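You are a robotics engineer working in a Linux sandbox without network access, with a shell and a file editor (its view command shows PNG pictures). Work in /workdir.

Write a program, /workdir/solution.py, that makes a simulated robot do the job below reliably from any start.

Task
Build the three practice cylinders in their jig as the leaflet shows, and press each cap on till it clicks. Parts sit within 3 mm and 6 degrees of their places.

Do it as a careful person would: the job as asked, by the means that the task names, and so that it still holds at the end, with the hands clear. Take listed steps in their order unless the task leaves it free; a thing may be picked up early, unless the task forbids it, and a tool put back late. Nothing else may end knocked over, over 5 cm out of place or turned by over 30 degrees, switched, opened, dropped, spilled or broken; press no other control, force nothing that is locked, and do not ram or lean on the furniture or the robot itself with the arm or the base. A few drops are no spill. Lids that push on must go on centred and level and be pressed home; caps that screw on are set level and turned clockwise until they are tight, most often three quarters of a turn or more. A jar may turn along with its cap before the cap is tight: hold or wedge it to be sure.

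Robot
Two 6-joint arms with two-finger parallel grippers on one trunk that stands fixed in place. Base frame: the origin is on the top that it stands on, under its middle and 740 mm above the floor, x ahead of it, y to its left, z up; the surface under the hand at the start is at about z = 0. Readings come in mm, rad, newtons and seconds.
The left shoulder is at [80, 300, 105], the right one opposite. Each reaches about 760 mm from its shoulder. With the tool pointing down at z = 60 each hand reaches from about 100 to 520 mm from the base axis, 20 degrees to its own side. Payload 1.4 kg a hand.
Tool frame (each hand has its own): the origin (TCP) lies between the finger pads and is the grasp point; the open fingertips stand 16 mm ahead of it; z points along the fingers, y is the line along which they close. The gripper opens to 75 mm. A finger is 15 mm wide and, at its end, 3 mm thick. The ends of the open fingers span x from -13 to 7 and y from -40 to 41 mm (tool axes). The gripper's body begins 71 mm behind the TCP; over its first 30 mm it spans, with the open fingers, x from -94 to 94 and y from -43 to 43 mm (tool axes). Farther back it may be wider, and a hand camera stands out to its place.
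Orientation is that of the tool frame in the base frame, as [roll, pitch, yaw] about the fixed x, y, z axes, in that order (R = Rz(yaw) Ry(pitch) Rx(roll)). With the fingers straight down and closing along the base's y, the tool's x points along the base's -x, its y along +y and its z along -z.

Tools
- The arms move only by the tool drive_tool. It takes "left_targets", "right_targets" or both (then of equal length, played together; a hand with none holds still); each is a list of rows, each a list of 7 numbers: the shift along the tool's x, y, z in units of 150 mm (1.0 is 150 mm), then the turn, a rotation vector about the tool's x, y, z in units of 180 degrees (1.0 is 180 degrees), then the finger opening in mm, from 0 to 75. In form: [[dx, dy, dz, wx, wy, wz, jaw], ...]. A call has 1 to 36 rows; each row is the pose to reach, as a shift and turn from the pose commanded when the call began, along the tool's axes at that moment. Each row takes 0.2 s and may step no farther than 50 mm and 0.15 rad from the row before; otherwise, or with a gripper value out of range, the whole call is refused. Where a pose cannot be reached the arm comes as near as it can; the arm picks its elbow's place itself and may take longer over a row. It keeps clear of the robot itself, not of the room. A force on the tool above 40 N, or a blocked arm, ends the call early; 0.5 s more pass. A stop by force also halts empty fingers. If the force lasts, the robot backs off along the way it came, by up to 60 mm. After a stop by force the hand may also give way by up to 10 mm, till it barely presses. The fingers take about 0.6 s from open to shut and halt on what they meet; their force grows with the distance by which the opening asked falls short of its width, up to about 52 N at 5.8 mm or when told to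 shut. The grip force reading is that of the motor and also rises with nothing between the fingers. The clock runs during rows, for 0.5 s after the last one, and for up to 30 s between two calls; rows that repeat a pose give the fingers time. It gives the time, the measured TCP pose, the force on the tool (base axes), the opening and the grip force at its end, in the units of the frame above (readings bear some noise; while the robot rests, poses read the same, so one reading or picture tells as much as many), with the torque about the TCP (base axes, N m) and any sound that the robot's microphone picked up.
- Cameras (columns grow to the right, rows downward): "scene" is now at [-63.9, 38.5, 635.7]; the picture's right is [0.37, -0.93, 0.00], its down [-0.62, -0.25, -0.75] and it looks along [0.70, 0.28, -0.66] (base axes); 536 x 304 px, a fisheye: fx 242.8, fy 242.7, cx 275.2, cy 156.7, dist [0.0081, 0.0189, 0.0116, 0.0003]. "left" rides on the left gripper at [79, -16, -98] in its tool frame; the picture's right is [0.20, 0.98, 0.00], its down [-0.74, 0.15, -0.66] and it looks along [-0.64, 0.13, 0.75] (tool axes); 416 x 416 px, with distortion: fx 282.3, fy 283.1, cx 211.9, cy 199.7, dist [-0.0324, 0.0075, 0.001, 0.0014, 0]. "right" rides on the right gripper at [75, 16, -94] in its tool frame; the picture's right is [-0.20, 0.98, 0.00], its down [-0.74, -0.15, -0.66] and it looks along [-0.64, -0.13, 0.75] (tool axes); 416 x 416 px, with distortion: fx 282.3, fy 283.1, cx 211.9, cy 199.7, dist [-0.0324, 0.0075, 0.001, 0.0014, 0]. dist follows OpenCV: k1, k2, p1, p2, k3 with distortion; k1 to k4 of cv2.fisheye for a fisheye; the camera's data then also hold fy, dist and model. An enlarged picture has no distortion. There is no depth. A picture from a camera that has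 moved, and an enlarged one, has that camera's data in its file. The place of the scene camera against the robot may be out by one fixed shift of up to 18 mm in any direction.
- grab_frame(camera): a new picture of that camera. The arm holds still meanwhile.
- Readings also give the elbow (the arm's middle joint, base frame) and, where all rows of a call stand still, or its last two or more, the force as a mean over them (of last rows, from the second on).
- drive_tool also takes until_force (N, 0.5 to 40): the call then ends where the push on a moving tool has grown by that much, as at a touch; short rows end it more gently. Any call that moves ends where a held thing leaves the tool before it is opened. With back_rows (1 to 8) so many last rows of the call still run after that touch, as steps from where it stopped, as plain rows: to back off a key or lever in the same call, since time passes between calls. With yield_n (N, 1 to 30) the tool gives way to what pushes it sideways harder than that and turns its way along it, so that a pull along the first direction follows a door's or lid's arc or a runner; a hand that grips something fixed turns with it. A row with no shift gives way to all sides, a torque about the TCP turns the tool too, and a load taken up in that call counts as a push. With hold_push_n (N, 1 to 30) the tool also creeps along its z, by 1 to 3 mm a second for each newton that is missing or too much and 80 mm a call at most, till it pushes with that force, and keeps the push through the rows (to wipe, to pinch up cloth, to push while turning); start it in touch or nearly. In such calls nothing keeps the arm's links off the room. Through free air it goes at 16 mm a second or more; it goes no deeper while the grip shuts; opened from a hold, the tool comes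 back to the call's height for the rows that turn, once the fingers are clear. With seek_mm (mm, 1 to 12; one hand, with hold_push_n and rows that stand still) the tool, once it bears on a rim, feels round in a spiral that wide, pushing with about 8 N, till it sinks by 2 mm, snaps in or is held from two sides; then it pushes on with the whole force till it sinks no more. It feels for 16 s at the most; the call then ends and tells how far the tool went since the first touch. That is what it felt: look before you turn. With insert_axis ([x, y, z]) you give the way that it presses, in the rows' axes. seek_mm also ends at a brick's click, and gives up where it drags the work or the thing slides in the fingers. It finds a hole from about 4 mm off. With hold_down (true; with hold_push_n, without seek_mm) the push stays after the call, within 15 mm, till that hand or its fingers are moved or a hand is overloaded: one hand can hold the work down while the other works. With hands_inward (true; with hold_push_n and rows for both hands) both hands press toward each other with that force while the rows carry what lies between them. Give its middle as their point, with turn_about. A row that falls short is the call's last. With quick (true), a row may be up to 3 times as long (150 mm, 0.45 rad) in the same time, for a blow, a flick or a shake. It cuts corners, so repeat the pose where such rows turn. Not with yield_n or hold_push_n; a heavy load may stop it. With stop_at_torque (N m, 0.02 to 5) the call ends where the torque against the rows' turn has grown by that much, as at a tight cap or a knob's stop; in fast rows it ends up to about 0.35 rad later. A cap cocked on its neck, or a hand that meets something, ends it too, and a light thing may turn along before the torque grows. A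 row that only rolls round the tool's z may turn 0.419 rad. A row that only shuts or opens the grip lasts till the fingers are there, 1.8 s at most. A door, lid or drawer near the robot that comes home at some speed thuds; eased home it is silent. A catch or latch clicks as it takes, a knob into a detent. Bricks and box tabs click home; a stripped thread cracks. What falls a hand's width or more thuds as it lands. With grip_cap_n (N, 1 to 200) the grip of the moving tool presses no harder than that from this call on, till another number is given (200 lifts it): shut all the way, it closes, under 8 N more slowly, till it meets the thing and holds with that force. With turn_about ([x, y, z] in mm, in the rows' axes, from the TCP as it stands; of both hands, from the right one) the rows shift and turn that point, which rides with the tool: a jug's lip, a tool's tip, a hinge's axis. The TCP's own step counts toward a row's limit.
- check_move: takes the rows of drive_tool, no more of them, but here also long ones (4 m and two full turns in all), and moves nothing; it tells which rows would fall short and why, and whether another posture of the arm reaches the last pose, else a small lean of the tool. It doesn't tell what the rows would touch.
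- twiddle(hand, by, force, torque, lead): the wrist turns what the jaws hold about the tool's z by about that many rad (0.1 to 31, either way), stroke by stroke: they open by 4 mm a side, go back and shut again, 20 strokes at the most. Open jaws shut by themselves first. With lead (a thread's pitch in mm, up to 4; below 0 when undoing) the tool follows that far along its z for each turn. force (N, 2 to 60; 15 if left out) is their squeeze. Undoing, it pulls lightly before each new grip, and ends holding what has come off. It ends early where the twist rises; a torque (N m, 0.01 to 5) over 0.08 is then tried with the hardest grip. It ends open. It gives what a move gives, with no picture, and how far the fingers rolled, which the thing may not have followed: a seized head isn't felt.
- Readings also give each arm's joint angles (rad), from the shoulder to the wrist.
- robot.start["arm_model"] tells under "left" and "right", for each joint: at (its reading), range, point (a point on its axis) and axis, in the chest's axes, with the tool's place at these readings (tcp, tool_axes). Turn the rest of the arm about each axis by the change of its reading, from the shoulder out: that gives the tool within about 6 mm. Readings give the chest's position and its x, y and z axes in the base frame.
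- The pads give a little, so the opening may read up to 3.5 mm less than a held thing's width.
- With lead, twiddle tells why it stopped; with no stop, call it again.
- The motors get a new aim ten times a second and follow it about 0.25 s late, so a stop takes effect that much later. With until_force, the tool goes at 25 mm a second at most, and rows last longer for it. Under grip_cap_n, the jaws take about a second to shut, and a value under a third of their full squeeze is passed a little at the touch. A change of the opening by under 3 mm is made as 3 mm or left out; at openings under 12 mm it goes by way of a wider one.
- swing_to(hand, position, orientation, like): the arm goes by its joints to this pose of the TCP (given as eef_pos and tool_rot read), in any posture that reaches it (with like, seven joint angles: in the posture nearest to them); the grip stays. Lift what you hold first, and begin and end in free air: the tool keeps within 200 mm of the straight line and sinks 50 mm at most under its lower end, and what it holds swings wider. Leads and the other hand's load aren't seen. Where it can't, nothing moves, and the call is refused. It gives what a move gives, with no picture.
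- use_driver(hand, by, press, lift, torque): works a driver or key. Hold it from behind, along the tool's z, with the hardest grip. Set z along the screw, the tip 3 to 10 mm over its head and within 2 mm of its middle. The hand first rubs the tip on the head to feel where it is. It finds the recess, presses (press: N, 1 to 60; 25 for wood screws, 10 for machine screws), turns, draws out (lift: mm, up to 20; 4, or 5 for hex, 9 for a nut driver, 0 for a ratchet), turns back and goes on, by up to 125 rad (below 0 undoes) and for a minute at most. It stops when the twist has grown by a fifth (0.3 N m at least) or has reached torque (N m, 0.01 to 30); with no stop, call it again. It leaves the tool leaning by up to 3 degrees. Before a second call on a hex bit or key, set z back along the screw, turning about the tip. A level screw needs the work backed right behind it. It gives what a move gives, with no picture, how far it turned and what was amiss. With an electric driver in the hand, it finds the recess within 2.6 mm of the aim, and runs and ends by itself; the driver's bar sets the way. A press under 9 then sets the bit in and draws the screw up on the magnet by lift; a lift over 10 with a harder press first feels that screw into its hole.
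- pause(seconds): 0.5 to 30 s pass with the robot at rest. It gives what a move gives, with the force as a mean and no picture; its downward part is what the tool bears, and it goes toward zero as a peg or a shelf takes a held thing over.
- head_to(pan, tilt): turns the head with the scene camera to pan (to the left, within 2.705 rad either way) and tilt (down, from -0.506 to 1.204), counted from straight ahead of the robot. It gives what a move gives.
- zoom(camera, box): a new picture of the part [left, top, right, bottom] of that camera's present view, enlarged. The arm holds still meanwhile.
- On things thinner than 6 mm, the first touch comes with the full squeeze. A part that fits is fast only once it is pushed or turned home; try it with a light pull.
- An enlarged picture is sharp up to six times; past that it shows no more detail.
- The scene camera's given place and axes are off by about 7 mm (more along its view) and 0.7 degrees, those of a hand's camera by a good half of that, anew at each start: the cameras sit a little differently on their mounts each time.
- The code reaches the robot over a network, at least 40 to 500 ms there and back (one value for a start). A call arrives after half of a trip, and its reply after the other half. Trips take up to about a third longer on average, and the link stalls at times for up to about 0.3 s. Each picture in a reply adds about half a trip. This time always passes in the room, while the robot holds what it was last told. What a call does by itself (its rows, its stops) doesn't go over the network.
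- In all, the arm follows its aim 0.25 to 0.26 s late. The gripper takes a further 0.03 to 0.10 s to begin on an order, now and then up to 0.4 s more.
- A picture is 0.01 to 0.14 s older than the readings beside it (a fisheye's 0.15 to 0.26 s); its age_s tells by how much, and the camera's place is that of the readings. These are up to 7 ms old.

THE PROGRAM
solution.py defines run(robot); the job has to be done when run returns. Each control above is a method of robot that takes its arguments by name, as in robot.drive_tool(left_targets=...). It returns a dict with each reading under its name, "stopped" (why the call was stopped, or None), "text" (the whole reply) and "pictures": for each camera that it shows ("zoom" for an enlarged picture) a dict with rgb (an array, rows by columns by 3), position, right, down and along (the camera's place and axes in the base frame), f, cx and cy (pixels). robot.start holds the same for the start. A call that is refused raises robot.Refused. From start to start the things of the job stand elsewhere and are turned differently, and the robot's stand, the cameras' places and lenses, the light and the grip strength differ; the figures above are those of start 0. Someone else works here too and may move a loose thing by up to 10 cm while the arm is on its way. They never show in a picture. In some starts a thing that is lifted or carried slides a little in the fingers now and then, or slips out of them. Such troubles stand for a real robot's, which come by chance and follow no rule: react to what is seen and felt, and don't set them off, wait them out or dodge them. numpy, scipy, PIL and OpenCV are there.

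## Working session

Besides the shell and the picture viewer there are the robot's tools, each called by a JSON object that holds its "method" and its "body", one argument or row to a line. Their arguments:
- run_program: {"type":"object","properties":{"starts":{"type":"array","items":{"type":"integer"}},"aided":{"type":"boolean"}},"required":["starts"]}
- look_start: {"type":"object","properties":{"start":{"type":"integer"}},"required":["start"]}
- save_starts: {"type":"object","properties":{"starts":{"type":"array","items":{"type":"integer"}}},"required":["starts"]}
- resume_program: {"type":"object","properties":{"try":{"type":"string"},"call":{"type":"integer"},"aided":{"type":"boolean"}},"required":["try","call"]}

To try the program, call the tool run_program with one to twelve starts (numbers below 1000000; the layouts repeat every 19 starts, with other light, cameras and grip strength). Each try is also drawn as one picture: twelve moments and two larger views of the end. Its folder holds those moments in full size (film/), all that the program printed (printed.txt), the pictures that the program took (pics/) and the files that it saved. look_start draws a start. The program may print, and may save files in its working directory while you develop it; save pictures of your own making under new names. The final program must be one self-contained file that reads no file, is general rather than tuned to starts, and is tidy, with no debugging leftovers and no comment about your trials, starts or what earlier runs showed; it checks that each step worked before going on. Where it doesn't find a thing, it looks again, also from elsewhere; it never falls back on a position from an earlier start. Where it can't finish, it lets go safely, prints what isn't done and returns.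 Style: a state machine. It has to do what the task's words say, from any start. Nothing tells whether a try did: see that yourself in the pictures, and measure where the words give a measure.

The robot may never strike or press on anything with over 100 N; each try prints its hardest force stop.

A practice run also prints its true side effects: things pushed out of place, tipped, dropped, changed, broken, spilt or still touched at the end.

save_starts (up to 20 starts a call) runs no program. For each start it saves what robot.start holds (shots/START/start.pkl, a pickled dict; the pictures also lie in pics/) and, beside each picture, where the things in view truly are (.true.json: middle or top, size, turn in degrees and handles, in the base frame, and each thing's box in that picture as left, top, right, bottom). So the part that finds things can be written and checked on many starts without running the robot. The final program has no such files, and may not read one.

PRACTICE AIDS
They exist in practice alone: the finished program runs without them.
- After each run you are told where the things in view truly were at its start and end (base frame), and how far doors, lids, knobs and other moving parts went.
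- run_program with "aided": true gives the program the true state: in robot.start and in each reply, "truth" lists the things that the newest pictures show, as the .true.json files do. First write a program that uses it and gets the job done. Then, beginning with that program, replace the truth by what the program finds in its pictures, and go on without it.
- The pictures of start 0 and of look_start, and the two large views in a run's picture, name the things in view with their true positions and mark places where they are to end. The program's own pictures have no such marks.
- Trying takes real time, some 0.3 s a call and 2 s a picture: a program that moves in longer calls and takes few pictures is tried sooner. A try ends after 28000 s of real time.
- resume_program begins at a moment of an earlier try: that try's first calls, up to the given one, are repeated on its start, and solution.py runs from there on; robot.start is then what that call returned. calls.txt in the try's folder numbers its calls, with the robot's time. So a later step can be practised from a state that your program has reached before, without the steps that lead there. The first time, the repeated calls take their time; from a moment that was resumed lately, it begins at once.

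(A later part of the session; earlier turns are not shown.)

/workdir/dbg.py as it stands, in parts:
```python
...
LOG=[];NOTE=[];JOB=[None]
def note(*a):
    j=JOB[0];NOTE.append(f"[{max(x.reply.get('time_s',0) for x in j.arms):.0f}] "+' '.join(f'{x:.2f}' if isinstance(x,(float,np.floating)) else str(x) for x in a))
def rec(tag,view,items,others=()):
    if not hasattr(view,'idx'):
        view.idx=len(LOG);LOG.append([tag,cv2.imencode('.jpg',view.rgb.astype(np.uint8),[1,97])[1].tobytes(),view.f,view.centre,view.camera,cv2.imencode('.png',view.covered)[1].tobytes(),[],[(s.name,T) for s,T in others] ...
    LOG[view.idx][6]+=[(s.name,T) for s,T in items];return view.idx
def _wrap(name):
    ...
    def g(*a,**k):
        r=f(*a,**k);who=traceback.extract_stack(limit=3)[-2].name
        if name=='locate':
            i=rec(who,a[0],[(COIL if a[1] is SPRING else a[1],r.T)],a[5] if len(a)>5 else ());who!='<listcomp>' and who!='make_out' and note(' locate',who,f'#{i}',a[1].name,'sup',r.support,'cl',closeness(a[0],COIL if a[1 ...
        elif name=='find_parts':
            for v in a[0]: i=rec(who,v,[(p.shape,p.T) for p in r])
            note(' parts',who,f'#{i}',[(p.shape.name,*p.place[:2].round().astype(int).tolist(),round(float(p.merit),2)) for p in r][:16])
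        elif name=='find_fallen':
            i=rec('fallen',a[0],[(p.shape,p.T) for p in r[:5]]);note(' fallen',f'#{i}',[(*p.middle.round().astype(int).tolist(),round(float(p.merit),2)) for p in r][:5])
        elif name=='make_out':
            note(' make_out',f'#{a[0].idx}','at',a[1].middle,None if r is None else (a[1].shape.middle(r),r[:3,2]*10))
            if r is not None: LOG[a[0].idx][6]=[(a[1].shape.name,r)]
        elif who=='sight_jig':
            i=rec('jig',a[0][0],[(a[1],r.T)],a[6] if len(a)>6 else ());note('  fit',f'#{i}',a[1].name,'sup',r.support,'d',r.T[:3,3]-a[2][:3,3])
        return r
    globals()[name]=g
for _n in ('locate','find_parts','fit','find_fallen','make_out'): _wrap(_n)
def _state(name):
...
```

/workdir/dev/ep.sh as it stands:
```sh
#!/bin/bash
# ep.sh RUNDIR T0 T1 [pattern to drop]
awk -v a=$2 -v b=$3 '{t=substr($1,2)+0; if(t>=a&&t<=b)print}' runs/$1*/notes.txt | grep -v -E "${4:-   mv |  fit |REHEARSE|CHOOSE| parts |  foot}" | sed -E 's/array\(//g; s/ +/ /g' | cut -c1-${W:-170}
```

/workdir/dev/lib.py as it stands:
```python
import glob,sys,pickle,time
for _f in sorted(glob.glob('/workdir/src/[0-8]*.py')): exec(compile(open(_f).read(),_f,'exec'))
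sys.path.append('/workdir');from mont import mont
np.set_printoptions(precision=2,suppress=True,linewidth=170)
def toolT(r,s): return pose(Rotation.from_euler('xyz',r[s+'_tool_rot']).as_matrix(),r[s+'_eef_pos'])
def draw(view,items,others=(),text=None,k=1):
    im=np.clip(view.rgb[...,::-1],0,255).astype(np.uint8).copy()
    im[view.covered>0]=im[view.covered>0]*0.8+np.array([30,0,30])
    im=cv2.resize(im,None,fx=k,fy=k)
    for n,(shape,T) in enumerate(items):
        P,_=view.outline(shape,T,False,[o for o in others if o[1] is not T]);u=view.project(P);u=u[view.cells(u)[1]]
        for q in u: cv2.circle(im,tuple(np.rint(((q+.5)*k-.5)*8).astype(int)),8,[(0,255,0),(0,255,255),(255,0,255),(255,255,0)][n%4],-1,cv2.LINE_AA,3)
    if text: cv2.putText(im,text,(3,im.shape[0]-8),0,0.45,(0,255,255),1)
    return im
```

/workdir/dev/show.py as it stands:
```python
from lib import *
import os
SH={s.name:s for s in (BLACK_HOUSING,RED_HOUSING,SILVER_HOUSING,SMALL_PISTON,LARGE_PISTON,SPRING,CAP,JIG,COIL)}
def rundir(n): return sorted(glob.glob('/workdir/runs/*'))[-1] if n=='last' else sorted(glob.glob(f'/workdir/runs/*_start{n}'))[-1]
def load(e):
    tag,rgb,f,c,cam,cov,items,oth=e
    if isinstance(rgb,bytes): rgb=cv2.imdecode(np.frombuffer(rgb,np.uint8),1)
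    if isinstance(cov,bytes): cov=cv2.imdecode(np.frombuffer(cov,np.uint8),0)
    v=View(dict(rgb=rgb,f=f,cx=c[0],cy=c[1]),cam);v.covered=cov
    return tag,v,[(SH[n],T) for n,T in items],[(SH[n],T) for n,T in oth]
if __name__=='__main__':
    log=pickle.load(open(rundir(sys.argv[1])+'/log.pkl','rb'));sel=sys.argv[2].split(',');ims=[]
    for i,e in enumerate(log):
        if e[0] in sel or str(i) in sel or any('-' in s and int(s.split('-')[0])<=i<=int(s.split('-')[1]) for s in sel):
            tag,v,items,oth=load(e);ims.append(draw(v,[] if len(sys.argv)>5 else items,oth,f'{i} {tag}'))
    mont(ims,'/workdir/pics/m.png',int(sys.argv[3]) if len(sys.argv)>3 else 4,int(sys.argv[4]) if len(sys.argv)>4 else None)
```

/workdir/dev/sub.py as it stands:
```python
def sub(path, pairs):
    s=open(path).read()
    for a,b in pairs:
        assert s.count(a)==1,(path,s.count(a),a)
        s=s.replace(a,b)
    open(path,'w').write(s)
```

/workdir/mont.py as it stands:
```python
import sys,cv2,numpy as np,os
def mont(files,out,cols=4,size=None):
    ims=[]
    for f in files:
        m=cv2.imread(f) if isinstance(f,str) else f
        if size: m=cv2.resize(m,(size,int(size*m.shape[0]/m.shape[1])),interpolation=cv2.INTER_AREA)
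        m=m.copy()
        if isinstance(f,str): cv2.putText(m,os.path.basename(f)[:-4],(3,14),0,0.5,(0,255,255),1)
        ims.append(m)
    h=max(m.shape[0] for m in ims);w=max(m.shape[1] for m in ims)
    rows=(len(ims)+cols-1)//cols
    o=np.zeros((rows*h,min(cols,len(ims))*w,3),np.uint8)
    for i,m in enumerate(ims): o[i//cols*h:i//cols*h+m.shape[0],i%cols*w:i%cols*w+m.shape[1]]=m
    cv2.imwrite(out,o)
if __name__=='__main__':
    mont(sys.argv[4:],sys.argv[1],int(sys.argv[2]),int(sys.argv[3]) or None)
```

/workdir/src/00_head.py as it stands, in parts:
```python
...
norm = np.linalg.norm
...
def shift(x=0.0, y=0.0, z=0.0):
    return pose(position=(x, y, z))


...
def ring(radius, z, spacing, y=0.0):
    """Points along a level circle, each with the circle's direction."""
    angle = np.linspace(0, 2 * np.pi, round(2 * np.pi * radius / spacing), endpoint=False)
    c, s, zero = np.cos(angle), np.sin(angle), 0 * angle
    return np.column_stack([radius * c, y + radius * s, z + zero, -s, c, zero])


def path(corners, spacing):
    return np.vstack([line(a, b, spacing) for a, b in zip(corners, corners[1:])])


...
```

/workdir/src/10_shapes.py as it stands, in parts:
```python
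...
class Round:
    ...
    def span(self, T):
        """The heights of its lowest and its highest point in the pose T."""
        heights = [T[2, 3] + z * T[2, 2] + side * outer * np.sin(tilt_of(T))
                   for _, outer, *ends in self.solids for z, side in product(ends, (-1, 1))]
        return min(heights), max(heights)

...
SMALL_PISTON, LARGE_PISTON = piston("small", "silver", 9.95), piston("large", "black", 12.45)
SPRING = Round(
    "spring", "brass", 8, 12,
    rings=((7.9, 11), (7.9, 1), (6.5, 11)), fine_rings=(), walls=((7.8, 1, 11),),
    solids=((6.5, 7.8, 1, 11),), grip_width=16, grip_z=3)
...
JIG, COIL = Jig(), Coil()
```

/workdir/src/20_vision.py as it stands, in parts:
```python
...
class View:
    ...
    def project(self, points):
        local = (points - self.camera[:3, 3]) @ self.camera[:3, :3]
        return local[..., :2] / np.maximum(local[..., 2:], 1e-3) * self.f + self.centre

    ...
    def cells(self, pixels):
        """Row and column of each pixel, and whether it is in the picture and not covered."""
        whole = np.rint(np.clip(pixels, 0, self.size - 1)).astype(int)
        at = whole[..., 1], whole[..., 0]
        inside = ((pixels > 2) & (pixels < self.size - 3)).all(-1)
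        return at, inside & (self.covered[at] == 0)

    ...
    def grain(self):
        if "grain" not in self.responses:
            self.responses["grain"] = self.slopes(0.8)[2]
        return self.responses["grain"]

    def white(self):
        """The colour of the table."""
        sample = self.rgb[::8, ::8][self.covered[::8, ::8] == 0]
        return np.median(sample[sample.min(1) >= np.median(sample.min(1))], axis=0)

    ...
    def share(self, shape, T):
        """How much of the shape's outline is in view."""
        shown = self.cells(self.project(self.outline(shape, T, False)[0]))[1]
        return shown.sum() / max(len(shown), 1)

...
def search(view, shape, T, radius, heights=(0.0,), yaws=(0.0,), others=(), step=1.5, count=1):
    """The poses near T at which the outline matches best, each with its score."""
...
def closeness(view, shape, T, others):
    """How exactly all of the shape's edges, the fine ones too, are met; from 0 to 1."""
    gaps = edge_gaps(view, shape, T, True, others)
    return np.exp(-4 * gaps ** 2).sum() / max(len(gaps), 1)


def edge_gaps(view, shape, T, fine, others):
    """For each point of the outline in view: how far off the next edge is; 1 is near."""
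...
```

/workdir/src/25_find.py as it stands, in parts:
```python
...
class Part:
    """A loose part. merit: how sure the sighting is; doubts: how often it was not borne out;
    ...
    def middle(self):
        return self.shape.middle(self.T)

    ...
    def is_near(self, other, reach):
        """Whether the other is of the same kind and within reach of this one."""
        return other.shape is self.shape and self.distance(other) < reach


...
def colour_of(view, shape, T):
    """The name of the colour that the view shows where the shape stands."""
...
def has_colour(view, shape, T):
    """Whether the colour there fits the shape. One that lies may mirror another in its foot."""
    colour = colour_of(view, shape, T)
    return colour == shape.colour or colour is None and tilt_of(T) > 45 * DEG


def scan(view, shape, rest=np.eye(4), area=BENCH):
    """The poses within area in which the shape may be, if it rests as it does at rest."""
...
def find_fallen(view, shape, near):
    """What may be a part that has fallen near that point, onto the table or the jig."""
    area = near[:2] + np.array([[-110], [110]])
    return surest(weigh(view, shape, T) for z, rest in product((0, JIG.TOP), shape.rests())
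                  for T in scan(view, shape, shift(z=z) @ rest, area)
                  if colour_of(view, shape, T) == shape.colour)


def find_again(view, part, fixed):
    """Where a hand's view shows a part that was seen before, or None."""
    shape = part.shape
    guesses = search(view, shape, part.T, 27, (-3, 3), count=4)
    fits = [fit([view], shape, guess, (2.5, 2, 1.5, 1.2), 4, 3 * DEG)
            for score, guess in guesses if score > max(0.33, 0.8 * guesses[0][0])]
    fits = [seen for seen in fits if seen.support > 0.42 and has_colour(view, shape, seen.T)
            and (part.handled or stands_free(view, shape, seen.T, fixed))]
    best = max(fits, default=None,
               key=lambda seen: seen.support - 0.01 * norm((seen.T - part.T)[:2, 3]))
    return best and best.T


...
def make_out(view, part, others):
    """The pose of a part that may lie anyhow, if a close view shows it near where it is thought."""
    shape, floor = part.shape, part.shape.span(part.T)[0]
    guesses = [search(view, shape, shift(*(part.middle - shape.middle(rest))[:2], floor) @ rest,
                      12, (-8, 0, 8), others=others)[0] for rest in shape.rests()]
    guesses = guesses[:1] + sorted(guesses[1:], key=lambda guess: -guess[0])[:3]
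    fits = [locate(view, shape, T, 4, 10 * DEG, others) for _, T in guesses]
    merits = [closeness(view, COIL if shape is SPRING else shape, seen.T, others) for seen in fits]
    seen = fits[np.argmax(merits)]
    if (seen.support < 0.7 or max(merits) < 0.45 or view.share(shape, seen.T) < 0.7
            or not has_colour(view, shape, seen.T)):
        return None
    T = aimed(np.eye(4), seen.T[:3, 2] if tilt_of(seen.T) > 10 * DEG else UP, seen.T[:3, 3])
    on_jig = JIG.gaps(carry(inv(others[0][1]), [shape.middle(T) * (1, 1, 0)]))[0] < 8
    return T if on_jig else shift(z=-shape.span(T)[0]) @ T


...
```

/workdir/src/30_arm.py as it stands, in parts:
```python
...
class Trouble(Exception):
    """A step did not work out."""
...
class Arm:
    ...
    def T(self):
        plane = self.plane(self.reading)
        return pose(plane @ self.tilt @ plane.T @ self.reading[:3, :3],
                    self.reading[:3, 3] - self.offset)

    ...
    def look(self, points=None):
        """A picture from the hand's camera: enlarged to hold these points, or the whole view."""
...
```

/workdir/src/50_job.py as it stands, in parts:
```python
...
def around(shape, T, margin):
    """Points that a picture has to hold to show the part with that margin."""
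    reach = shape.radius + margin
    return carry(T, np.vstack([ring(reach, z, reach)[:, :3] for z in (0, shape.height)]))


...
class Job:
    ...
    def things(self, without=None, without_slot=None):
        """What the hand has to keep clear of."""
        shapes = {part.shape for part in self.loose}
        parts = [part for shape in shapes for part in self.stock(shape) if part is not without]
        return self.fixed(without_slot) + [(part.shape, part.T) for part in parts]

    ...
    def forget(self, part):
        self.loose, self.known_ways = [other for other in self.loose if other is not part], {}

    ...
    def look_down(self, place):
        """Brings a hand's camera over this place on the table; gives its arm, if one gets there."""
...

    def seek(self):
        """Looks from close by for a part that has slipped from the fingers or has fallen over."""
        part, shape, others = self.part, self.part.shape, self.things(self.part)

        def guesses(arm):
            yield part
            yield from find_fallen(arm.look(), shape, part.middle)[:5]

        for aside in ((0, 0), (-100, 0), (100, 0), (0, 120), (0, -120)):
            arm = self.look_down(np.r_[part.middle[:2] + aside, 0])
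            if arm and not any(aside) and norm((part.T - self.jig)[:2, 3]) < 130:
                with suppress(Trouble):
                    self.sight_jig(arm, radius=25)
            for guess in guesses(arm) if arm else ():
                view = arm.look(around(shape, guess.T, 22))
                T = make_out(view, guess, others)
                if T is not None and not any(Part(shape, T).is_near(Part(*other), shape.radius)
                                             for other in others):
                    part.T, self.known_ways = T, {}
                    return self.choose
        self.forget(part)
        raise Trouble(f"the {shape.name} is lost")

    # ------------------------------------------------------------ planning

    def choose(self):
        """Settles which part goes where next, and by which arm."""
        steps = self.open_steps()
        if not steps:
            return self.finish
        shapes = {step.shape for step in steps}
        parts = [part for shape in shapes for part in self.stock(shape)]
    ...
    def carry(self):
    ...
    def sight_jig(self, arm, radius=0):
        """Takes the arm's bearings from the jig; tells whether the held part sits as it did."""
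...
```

```bash
cd /workdir; X="   mv |  fit |REHEARSE|CHOOSE| parts |  foot|restance|APPROACH|GRASP|CARRY|ALIGN|INSERT|RELEASE|CHECK|is_at|SET_DOWN|LET_GO|look_closely|SEEK|housing"; for s in 5 2; do echo "== $s"; W=150 dev/ep.sh 027_start$s 190 520 "$X" | sed 's/of the [a-z]* cylinder//' | head -42; done
```

```text
== 5
[196] make_out #50 at [173.3 26.9 19. ] ([165.4, 20.1, 19. ]), [ 0., 0., 10.]))
[196] ===== large piston  [165.4 20.1] right [10. 75.1 10. 0.1] 0.00 cost 0.02 spot None
[221] locate measure_held #54 large piston sup 0.97 cl 0.65 d [0.5 0.5 0.7] tilt [-0.5 0.1] black
[231] ===== small piston  [404.8 245.3] left [ 10. -14.9 10. 0.1] 0.00 cost 0.02 spot None
[251] DROPTRUTH lift small piston hand [402. 251. 105.] [([390.0, 201.0, 8.0], 99)] []
[253] make_out #63 at [404.6 245.6 19. ] None
[253] fallen #64 [(384, 203, 20, 0.47)]
[253] make_out #65 at [384.2 202.6 19.6] None
[268] make_out #66 at [404.6 245.6 19. ] None
[268] fallen #67 [(391, 197, 8, 0.34), (375, 202, 20, 0.33)]
[268] make_out #68 at [390.7 197.4 7.6] None
[268] make_out #69 at [375.2 202.1 19.6] ([388.1, 199.3, 7.8]), [-2.8, -9.5, -1.6]))
[268] ===== large piston  [159.2 204.2] left [5. 0.1 5. 0.1] 0.00 cost 1.35 spot None
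[297] DROPTRUTH lift large piston hand [181. 180. 104.] [([212.0, 235.0, 9.0], 102)] []
[300] make_out #73 at [183.4 181. 19. ] None
[300] fallen #74 [(214, 227, 9, 0.46), (288, 74, 21, 0.23)]
[300] make_out #75 at [213.6 227. 9. ] ([213.7, 228.5, 9. ]), [ 7.3, 6.4, -2.3]))
[300] ===== small piston  [393.4 217.2] left [ 70. -106.5 50. -29.9] 0.00 cost 11.54 spot ([430., 100., 0.]), [0., 0., 1.]))
[351] make_out #79 at [435.4 96.5 19. ] ([437.7, 100.6, 19. ]), [ 0., 0., 10.]))
[351] ===== small piston  [437.7 100.6] left [ 10. -29.9 10. 0.1] 0.00 cost 0.02 spot None
[367] locate measure_held #83 small piston sup 0.83 cl 0.75 d [-0.1 -0.2 0.7] tilt [ 0.3 -0.2] silver
[379] ===== large piston  [199.8 216.3] left [ 70. 41. 50. -29.9] 0.00 cost 11.54 spot ([430., 100., 0.]), [0., 0., 1.]))
[390] !! approach Trouble('the large piston is not where it was')
[394] make_out #90 at [213.7 228.5 9. ] ([218.4, 239.5, 9.3]), [ 7.3, 6.5, -2.2]))
[394] ===== large piston  [204.5 227.2] left [ 70. 41.6 50. -29.9] 0.00 cost 11.54 spot ([430., 100., 0.]), [0., 0., 1.]))
[411] !! approach Trouble('the large piston is not where it was')
[415] make_out #91 at [218.4 239.5 9.3] ([216. , 240.9, 9.2]), [ 7.3, 6.4, -2.5]))
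[415] ===== large piston  [202.2 228.7] left [ 70. 41.4 50. -29.9] 0.00 cost 11.54 spot ([430., 100., 0.]), [0., 0., 1.]))
[434] !! approach Trouble('the large piston is not where it was')
[438] make_out #92 at [216. 240.9 9.2] ([216.6, 241.2, 9.1]), [ 7.3, 6.4, -2.4]))
[438] ===== large piston  [202.8 229. ] left [ 70. 41.4 50. -29.9] 0.00 cost 11.54 spot ([430., 100., 0.]), [0., 0., 1.]))
[455] !! approach Trouble('the large piston is not where it was')
[459] make_out #93 at [216.6 241.2 9.1] ([215.9, 241. , 9.2]), [ 7.3, 6.4, -2.5]))
[459] ===== large piston  [202.1 228.9] left [ 70. 41.4 50. -29.9] 0.00 cost 11.54 spot ([430., 100., 0.]), [0., 0., 1.]))
[499] make_out #97 at [439.2 93.8 19. ] ([447. , 91.6, 19. ]), [ 0., 0., 10.]))
[499] ===== large piston  [447. 91.6] left [ 10. -29.9 10. 0.1] 0.00 cost 0.02 spot None
[516] locate measure_held #101 large piston sup 0.94 cl 0.73 d [-0.4 0.1 -0.8] tilt [-0.1 0.2] black
== 2
[192] DROPTRUTH lift small piston hand [345. 139. 99.] [([350.0, 129.0, 19.0], 0)] []
[194] make_out #52 at [360.8 118.1 19. ] ([361.8, 113.9, 19. ]), [ 0., 0., 10.]))
[194] ===== small piston  [361.8 113.9] left [ 15. -30.7 15. -15.7] 0.00 cost 0.34 spot None
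[211] locate measure_held #56 small piston sup 0.90 cl 0.73 d [ 0.5 -0.6 -0.2] tilt [0.1 1.1] silver
[223] ===== large piston  [491. -15.2] right [25. 44.3 25. -0.7] 0.00 cost 1.09 spot None
[245] DROPTRUTH lift large piston hand [474. 2. 105.] [([448.0, 7.0, 9.0], 103), ([486.0, 0.0, 19.0], 0)] []
[246] make_out #66 at [489.2 -17.3 19. ] ([498.1, -20.6, 19. ]), [ 0., 0., 10.]))
[246] ===== large piston  [498.1 -20.6] right [25. 29.3 25. -0.7] 0.00 cost 1.83 spot None
[263] locate measure_held #70 large piston sup 0.91 cl 0.67 d [ 0. -0.3 0.1] tilt [ 0.2 -0.4] black
[274] ===== large piston  [452. -30.8] left [ 70. 65.4 50. -45.7] 0.00 cost 12.51 spot ([ 450., -120., 0.]), [0., 0., 1.]))
[293] !! approach Trouble('the large piston is not where it was')
[305] make_out #76 at [459.7 -14.1 9.2] ([455.8, -11. , 9.1]), [ 4. , 8.8, -2.4]))
[305] ===== large piston  [448.2 -27.8] left [ 70. 65.5 50. -45.7] 0.00 cost 11.54 spot ([ 450., -120., 0.]), [0., 0., 1.]))
[326] !! approach Trouble('the large piston is not where it was')
[338] make_out #77 at [455.8 -11. 9.1] ([455.5, -10.3, 9. ]), [ 4. , 8.8, -2.4]))
[338] ===== large piston  [447.8 -27.1] left [ 70. 65.5 50. -45.7] 0.00 cost 11.54 spot ([ 450., -120., 0.]), [0., 0., 1.]))
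[359] !! approach Trouble('the large piston is not where it was')
[370] make_out #78 at [455.5 -10.3 9. ] ([455.8, -10.5, 9. ]), [ 4. , 8.8, -2.4]))
[370] ===== large piston  [448.1 -27.3] left [ 70. 65.5 50. -45.7] 0.00 cost 11.54 spot ([ 450., -120., 0.]), [0., 0., 1.]))
[391] !! approach Trouble('the large piston is not where it was')
[402] make_out #79 at [455.8 -10.5 9. ] ([455.7, -10.8, 9. ]), [ 4. , 8.8, -2.4]))
[402] ===== large piston  [448. -27.6] left [ 70. 65.5 50. -45.7] 0.00 cost 11.54 spot ([ 450., -120., 0.]), [0., 0., 1.]))
[422] !! approach Trouble('the large piston is not where it was')
[434] make_out #80 at [455.7 -10.8 9. ] ([455.2, -11. , 9.1]), [ 4. , 8.8, -2.4]))
[434] ===== large piston  [447.6 -27.8] left [ 70. 65.5 50. -45.7] 0.00 cost 11.54 spot ([ 450., -120., 0.]), [0., 0., 1.]))
[458] !! approach Trouble('the large piston is not where it was')
[470] make_out #81 at [455.2 -11. 9.1] ([455.8, -11.4, 9. ]), [ 4. , 8.8, -2.4]))
[470] ===== large piston  [448.1 -28.2] left [ 70. 65.5 50. -45.7] 0.00 cost 11.54 spot ([ 450., -120., 0.]), [0., 0., 1.]))
[490] !! approach Trouble('the large piston is not where it was')
[501] make_out #82 at [455.8 -11.4 9. ] ([455.8, -11.4, 9.1]), [ 4. , 8.8, -2.4]))
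[501] ===== large piston  [448.2 -28.2] left [ 70. 65.6 50. -45.7] 0.00 cost 11.54 spot ([ 450., -120., 0.]), [0., 0., 1.]))
```

```bash
cd /workdir; X="   mv |  fit |REHEARSE|CHOOSE| parts |  foot|restance|APPROACH|GRASP|CARRY|ALIGN|INSERT|RELEASE|CHECK|is_at|SET_DOWN|LET_GO|look_closely|SEEK|housing|SWEEP"; echo == 9;  W=150 dev/ep.sh 027_start9 150 420 "$X" | sed 's/of the [a-z]* cylinder//' | head -30; echo == 3;  W=150 dev/ep.sh 027_start3 330 600 "$X" | sed 's/of the [a-z]* cylinder//' | head -36
```

```text
== 9
[160] DROPTRUTH lift large piston hand [444. 405. 99.] [([428.0, 364.0, 9.0], 103)] []
[162] make_out #45 at [448. 414.8 19. ] None
[162] fallen #46 []
[174] make_out #47 at [448. 414.8 19. ] None
[174] fallen #48 [(427, 391, 9, 0.14)]
[174] make_out #49 at [426.7 390.6 9. ] None
[187] make_out #50 at [448. 414.8 19. ] None
[187] fallen #51 []
[199] make_out #52 at [448. 414.8 19. ] None
[199] fallen #53 []
[208] make_out #54 at [448. 414.8 19. ] None
[208] fallen #55 [(430, 372, 9, 0.46)]
[208] make_out #56 at [430.4 372.4 9. ] None
[208] !! seek Trouble('the large piston is lost')
[208] SURVEY
[222] ===== large piston  [ 409.9 -401.9] right [ 10. -14.7 10. 0.3] 0.00 cost 0.01 spot None
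[240] !! approach Trouble('the large piston is not where it was')
[240] SURVEY
[243] ===== large piston  [435.7 285.6] left [10. 0.3 10. 0.3] 0.00 cost 0.02 spot None
[271] locate measure_held #76 large piston sup 0.95 cl 0.68 d [ 0.1 -0.1 -0. ] tilt [0.5 0. ] black
[286] ===== small piston  [389.6 25.3] left [ 10. -44.7 10. 0.3] 0.00 cost 0.02 spot None
[304] DROPTRUTH lift small piston hand [384. 25. 103.] [([385.0, 18.0, 19.0], 0)] []
[306] make_out #87 at [388.8 24.4 19. ] ([391.5, 25.6, 19. ]), [ 0., 0., 10.]))
[306] ===== small piston  [391.5 25.6] left [ 10. -44.7 10. 0.3] 0.00 cost 0.02 spot None
[324] locate measure_held #91 small piston sup 0.84 cl 0.78 d [-0.2 1.1 0.8] tilt [-0.3 -0.2] silver
== 3
[344] make_out #86 at [125.4 175.1 9.6] None
[344] fallen #87 [(123, 179, 21, 0.35)]
[344] make_out #88 at [123.3 178.8 21. ] None
[364] make_out #89 at [125.4 175.1 9.6] None
[364] fallen #90 []
[378] make_out #91 at [125.4 175.1 9.6] None
[378] fallen #92 []
[378] !! seek Trouble('the large piston is lost')
[378] SURVEY
[539] !! sweep Trouble('no large piston is to be found')
[539] SURVEY
```

```bash
cd /workdir; cat >> dev/show.py <<'E'
E
cat > dev/multi.py <<'E'
from show import *
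ims=[]
for a in sys.argv[3:]:
    n,ids=a.split(':');log=pickle.load(open(rundir(n)+'/log.pkl','rb'))
    for i in ids.split(','):
        tag,v,items,oth=load(log[int(i)]);ims.append(draw(v,items,oth,f'{n}:{i} {tag}'))
mont(ims,'/workdir/pics/m.png',int(sys.argv[1]),int(sys.argv[2]))
E
cd dev; python3 multi.py 5 300 9:46,48,49,55,56 3:86,87,88 5:65,68; cd ..; ls runs/027_start2/pics | wc -l; W=150 dev/ep.sh 027_start3 290 345 "   mv |  fit " | tail -12
```

```text
206
[299] SEEK
[318] make_out #84 at [124.5 171.2 9.5] ([125.8, 175.1, 9.6]), [-3.4, 9.2, -1.9]))
[318] CHOOSE
[318] !! choose Trouble('no way to take the large piston')
[318] SEEK
[329] make_out #85 at [125.8 175.1 9.6] ([125.4, 175.1, 9.6]), [-3.5, 9.2, -1.9]))
[329] CHOOSE
[329] !! choose Trouble('no way to take the large piston')
[329] SEEK
[344] make_out #86 at [125.4 175.1 9.6] None
[344] fallen #87 [(123, 179, 21, 0.35)]
[344] make_out #88 at [123.3 178.8 21. ] None
```

View /workdir/pics/m.png

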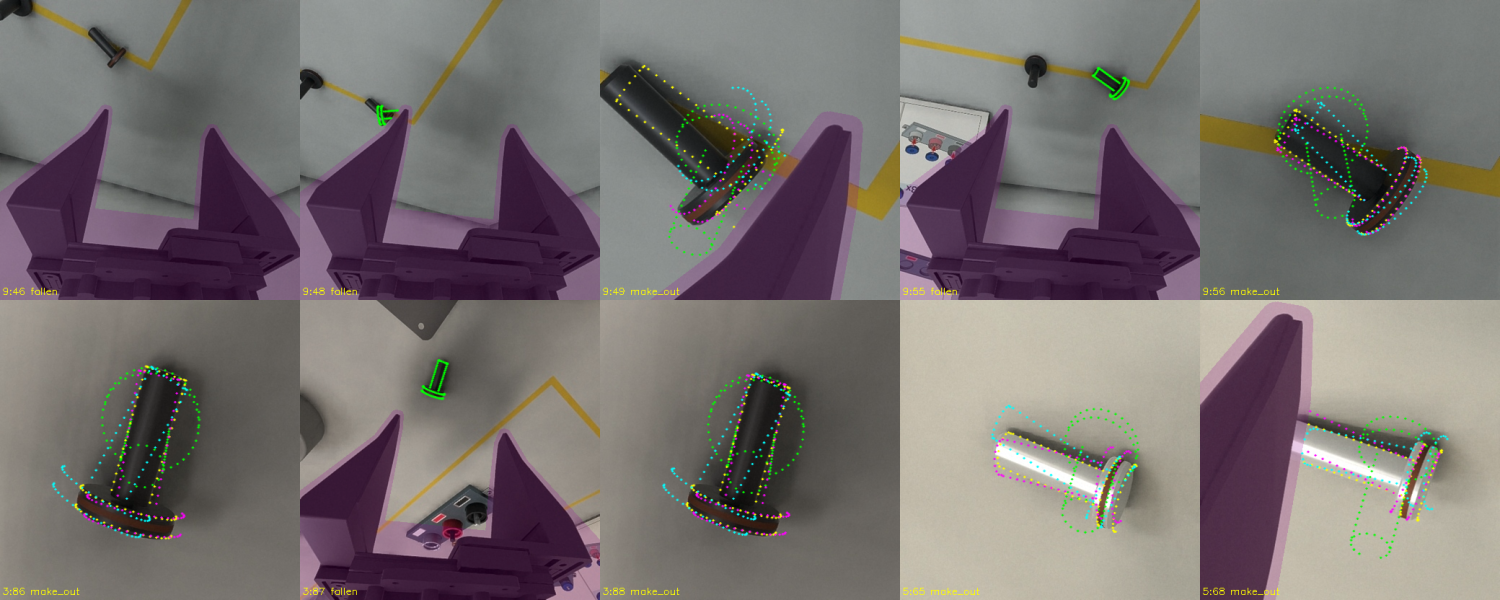

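```bash
cd /workdir/dev; cat > t_mo.py <<'E'
from show import *
import json
def rgbat(view,shape,T):
    points = np.vstack([ring((inner + outer) / 2, z0 + share * (z1 - z0), 1.5)[:, :3] for inner, outer, z0, z1 in shape.solids for share in (0.25, 0.75)])
    at, shown = view.cells(view.project(carry(T, points)));return np.median(view.rgb[at][shown], axis=0) / view.white()
for n,i in ((9,56),(3,86),(3,88),(5,65),(5,68),(2,76)):
    log=pickle.load(open(rundir(str(n))+'/log.pkl','rb'));tag,v,items,oth=load(log[i])
    best=max(items,key=lambda it:closeness(v,it[0],it[1],()));s,T=best
    g=edge_gaps(v,s,T,False,())
    print(n,i,'sup %.2f cl %.2f share %.2f'%((g<1).mean(),closeness(v,s,T,()),v.share(s,T)),colour_of(v,s,T),rgbat(v,s,T),v.grain())
E
python3 t_mo.py; cd ..; grep -n "zoom" runs/027_start2/calls.txt | awk '$2>292 && $2<307' ; ls runs/027_start2/pics | sed -n 160,175p | tr '\n' ' '
```

```text
9 56 sup 0.66 cl 0.54 share 1.00 black [0.25 0.24 0.23] 0.9811888933181763
3 86 sup 0.59 cl 0.45 share 1.00 None [0.33 0.27 0.25] 0.98920738697052
3 88 sup 0.64 cl 0.51 share 1.00 None [0.32 0.27 0.23] 0.9573875665664673
5 65 sup 0.66 cl 0.51 share 1.00 silver [0.78 0.8  0.83] 1.2603960037231445
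5 68 sup 0.69 cl 0.45 share 0.87 silver [0.83 0.83 0.85] 1.3192535638809204
2 76 sup 0.46 cl 0.21 share 1.00 black [0.25 0.26 0.28] 1.4311285018920898
205:205 293.1 s zoom
209:209 304.8 s zoom
219_zoom.png 220_zoom.json 220_zoom.png 222_zoom.json 222_zoom.png 225_zoom.json 225_zoom.png 229_zoom.json 229_zoom.png 230_zoom.json 230_zoom.png 236_zoom.json 236_zoom.png 241_zoom.json 241_zoom.png 247_zoom.json 
```

```bash
cd /workdir; python3 mont.py pics/m.png 3 416 runs/027_start2/pics/205_zoom.png runs/027_start2/pics/209_zoom.png $(ls runs/027_start5/pics/$(awk '$2>389 && $2<391 && $4=="zoom"{print $1}' runs/027_start5/calls.txt | head -1)_zoom.png)
```

```text
ls: cannot access 'runs/027_start5/pics/239_zoom.png': No such file or directory
[ WARN:0@0.031] global loadsave.cpp:275 findDecoder imread_('runs/027_start2/pics/209_zoom.png'): can't open/read file: check file path/integrity
Traceback (most recent call last):
  File "/workdir/mont.py", line 16, in <module>
    mont(sys.argv[4:],sys.argv[1],int(sys.argv[2]),int(sys.argv[3]) or None)
    ~~~~^^^^^^^^^^^^^^^^^^^^^^^^^^^^^^^^^^^^^^^^^^^^^^^^^^^^^^^^^^^^^^^^^^^^
  File "/workdir/mont.py", line 6, in mont
    if size: m=cv2.resize(m,(size,int(size*m.shape[0]/m.shape[1])),interpolation=cv2.INTER_AREA)
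                                           ^^^^^^^
AttributeError: 'NoneType' object has no attribute 'shape'
```

View /workdir/pics/m.png

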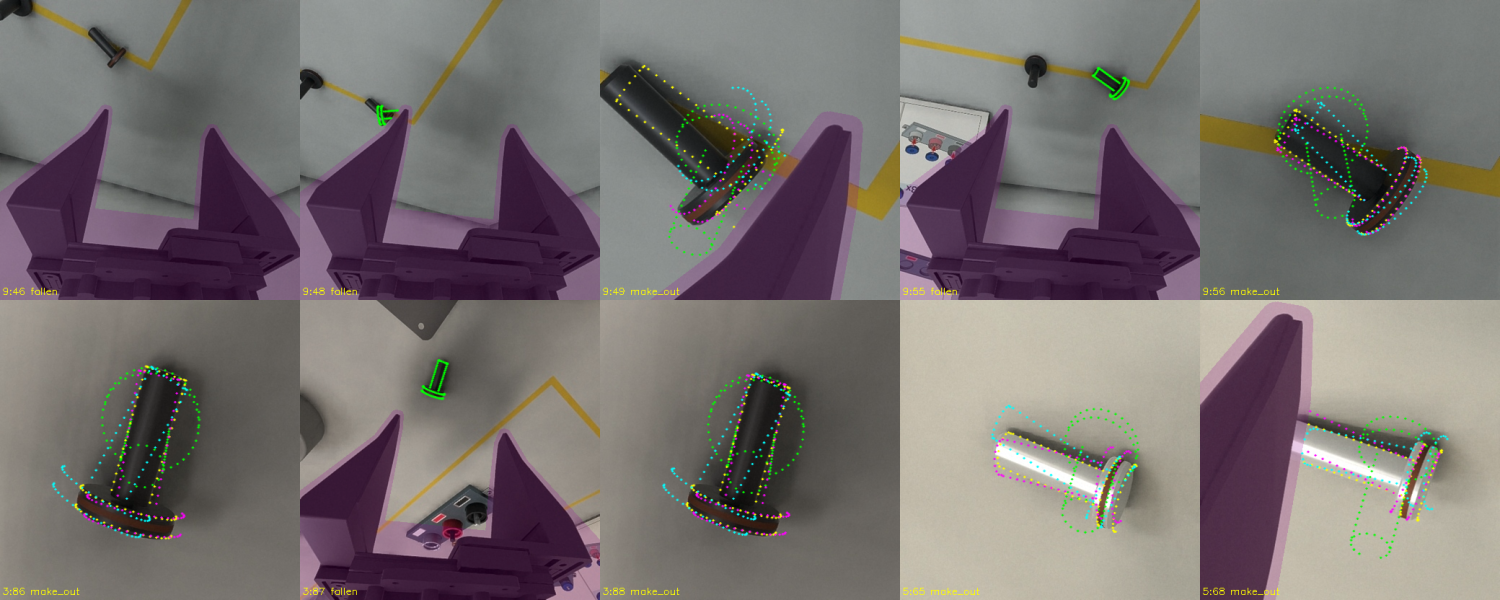

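View /workdir/runs/027_start2/pics/205_zoom.png

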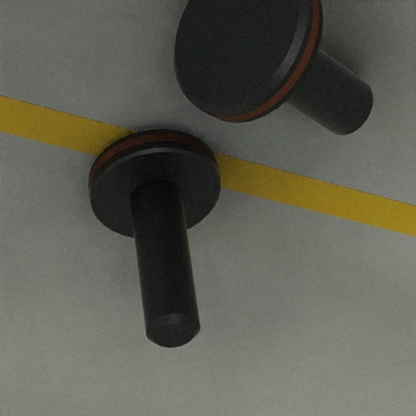

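```bash
cd /workdir; cat runs/027_start2/pics/205_zoom.json | head -c 600; echo; python3 - <<'E'
import json,glob
for f in sorted(glob.glob('runs/027_start2/pics/*_zoom.json'))[-26:]:
    j=json.load(open(f));print(f[-13:-10],round(j['f']),[round(x) for x in j['position']],end=' | ')
E
```

```text
{"position": [320.8, -98.1, 176.4], "right": [-0.3859, 0.9118, 0.1409], "down": [0.4041, 0.0297, 0.9143], "along": [0.8294, 0.4098, -0.3798], "f": 1250.6, "cx": 102.9, "cy": 582.6, "age_s": 0.019}
211 875 [374, -41, 134] | 214 978 [373, -40, 120] | 219 992 [209, -119, 162] | 220 274 [209, -119, 162] | 222 274 [214, -119, 129] | 225 274 [215, -118, 105] | 229 274 [214, -118, 128] | 230 929 [214, -118, 128] | 236 274 [472, 7, 211] | 241 1208 [299, -101, 174] | 247 274 [468, 9, 213] | 252 1220 [295, -98, 175] | 258 274 [466, 11, 213] | 262 1212 [295, -102, 173] | 268 274 [468, 11, 212] | 272 1211 [297, -99, 176] | 278 274 [468, 9, 213] | 282 1211 [296, -99, 176] | 288 274 [470, 10, 210] | 292 1219 [296, -101, 174] | 298 274 [468, 9, 212] | 302 1198 [299, -101, 176] | 308 274 [468, 10, 212] | 312 1224 [293, -101, 174] | 318 274 [470, 9, 212] | 322 1208 [294, -100, 175] | 
```

View /workdir/runs/027_start2/pics/247_zoom.png

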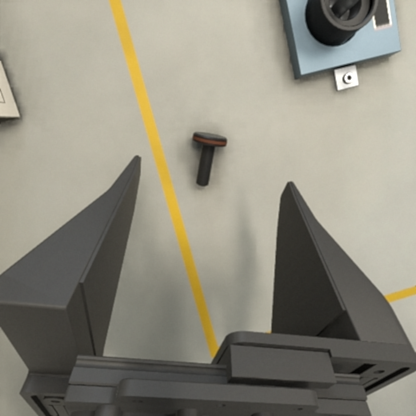

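```bash
cd /workdir; python3 - <<'E'
import sys;sys.path.append('dev');from sub import sub
sub('src/25_find.py',[
('''                  for T in scan(view, shape, shift(z=z) @ rest, area)
                  if colour_of(view, shape, T) == shape.colour)
''','''                  for T in scan(view, shape, shift(z=z) @ rest, area) if has_colour(view, shape, T))
'''),
('guesses = search(view, shape, part.T, 27, (-3, 3), count=4)','guesses = search(view, shape, part.T, 60 if part.handled else 27, (-3, 3), count=4)'),
('''    """The pose of a part that may lie anyhow, if a close view shows it near where it is thought."""
''','''    """A part that may lie anyhow, as a close view shows it near where it is thought to be."""
'''),
('''    merits = [closeness(view, COIL if shape is SPRING else shape, seen.T, others) for seen in fits]
    seen = fits[np.argmax(merits)]
    if (seen.support < 0.7 or max(merits) < 0.45 or view.share(shape, seen.T) < 0.7
            or not has_colour(view, shape, seen.T)):
        return None
''','''    merits = [closeness(view, COIL if shape is SPRING else shape, seen.T, others) * seen.support
              * view.share(shape, seen.T) * has_colour(view, shape, seen.T) for seen in fits]
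    seen = fits[np.argmax(merits)]
'''),
('''    return T if on_jig else shift(z=-shape.span(T)[0]) @ T
''','''    return Part(shape, T if on_jig else shift(z=-shape.span(T)[0]) @ T, max(merits))
'''),
])
s=open('src/50_job.py').read()
a=s.index('    def seek(self):');b=s.index('    # ------------------------------------------------------------ planning')
s=s[:a]+'''    def seek(self):
        """Looks from close by for a part that has slipped from the fingers or has fallen over."""
        part, shape, others = self.part, self.part.shape, self.things(self.part)
        sightings, enough = [], 0.4
        for aside in ((0, 0), (-100, 0), (100, 0), (0, 120), (0, -120)):
            arm = self.look_down(np.r_[part.middle[:2] + aside, 0])
            if arm is None:
                continue
            if not any(aside) and norm((part.T - self.jig)[:2, 3]) < 130:
                with suppress(Trouble):
                    self.sight_jig(arm, radius=25)
            for guess in [part] + find_fallen(arm.look(), shape, part.middle)[:5]:
                seen = make_out(arm.look(around(shape, guess.T, 22)), guess, others)
                if not any(seen.is_near(Part(*other), shape.radius + 8) for other in others):
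                    sightings.append(seen)
            if any(seen.merit > enough for seen in sightings):
                break
            enough -= 0.05
        best = max(sightings, key=lambda seen: seen.merit, default=None)
        if best is None or best.merit < 0.22:
            self.forget(part)
            raise Trouble(f"the {shape.name} is lost")
        part.T, self.known_ways = best.T, {}
        return self.choose

'''+s[b:]
open('src/50_job.py','w').write(s)
sub('dbg.py',[("""None if r is None else (a[1].shape.middle(r),r[:3,2]*10))""","""r.middle,r.T[:3,2]*10,'merit',float(r.merit))"""),
("if r is not None: LOG[a[0].idx][6]=[(a[1].shape.name,r)]","LOG[a[0].idx][6]=[(a[1].shape.name,r.T)]\n        elif name=='find_again':\n            i=rec('again',a[0],[(a[1].shape,a[1].T if r is None else r)]);note(' again',f'#{i}',None if r is None else (r-a[1].T)[:3,3])"),
("'find_fallen','make_out')","'find_fallen','make_out','find_again')")])
E
awk 'length>100{print FILENAME":"FNR}' src/*.py; ./build.sh dbg.py dbg_drop.py; cd dev; cat > t_mo2.py <<'E'
from show import *
import re
cv2.setNumThreads(1)
# all logged make_out views: merit by new rule, and whether a true piston is there
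for n in sys.argv[1:]:
    d=sorted(glob.glob(f'/workdir/runs/{n}'))[-1];log=pickle.load(open(d+'/log.pkl','rb'));out=[];truth=[]
    for l in open(d+'/notes.txt'):
        if 'DROPTRUTH' in l and 'piston' in l: truth+=[np.array(eval(x))[:2] for x in re.findall(r'\((\[[^]]*\])',l)]
        m=re.search(r'make_out #(\d+) at \[([^]]*)\]',l)
        if not m or len(out)>22: continue
        tag,v,items,oth=load(log[int(m[1])]);s=items[0][0];mid=np.array(m[2].split(),float)
        if 'piston' not in s.name: continue
        r=make_out(v,Part(s,shift(mid[0],mid[1],max(mid[2]-(19 if abs(mid[2]-19)<.3 else 9),0))),[(JIG,shift(0,-2000))])
        out.append(f"{m[1]}:{r.merit:.2f}{'T' if min(norm(r.middle[:2]-t) for t in truth)<25 else ''}")
    print(n,' '.join(out))
E
(python3 t_mo2.py 026_start13 027_start9 & python3 t_mo2.py 026_start9 027_start5; wait); python3 - <<'E'
from show import *
log=pickle.load(open(rundir('9')+'/log.pkl','rb'));t=time.time()
print([(p.middle.round(),round(p.merit,2)) for p in find_fallen(load(log[46])[1],LARGE_PISTON,np.array([448,414,0.]))[:5]],time.time()-t)
E
```

```text
1879 solution.py
026_start9 63:0.63T 67:0.11T 69:0.52T 70:0.09T 72:0.49T 73:0.06T 75:0.52T 90:0.08T 92:0.57T 97:0.26 101:0.37 103:0.74 108:0.15 110:0.55 114:0.52 119:0.29 123:0.74 125:0.16 126:0.12 127:0.66 128:0.26 129:0.14 131:0.49
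027_start5 50:0.64T 63:0.05 65:0.65T 66:0.02 68:0.29T 69:0.32T 73:0.00 75:0.58T 79:0.66 90:0.57T 91:0.54T 92:0.56T 93:0.53T 97:0.65
026_start13 58:0.00 60:0.11 61:0.00 63:0.18T 64:0.00 65:0.00 66:0.05 67:0.05 68:0.00 70:0.00 72:0.38T 76:0.05T 78:0.55T 83:0.20T 85:0.17T 86:0.21 87:0.16T 88:0.08 89:0.18T 90:0.15T 92:0.10 93:0.19T 94:0.19
027_start9 45:0.00 47:0.05 49:0.08 50:0.00 52:0.00 54:0.08 56:0.36T 87:0.71T
[(array([430., 372.,   9.]), np.float64(0.36))] 5.744637966156006
```

```bash
cd /workdir; sed -i 's/best.merit < 0.22/best.merit < 0.25/' src/50_job.py; ./build.sh dbg.py dbg_drop.py
```

```text
1879 solution.py
```

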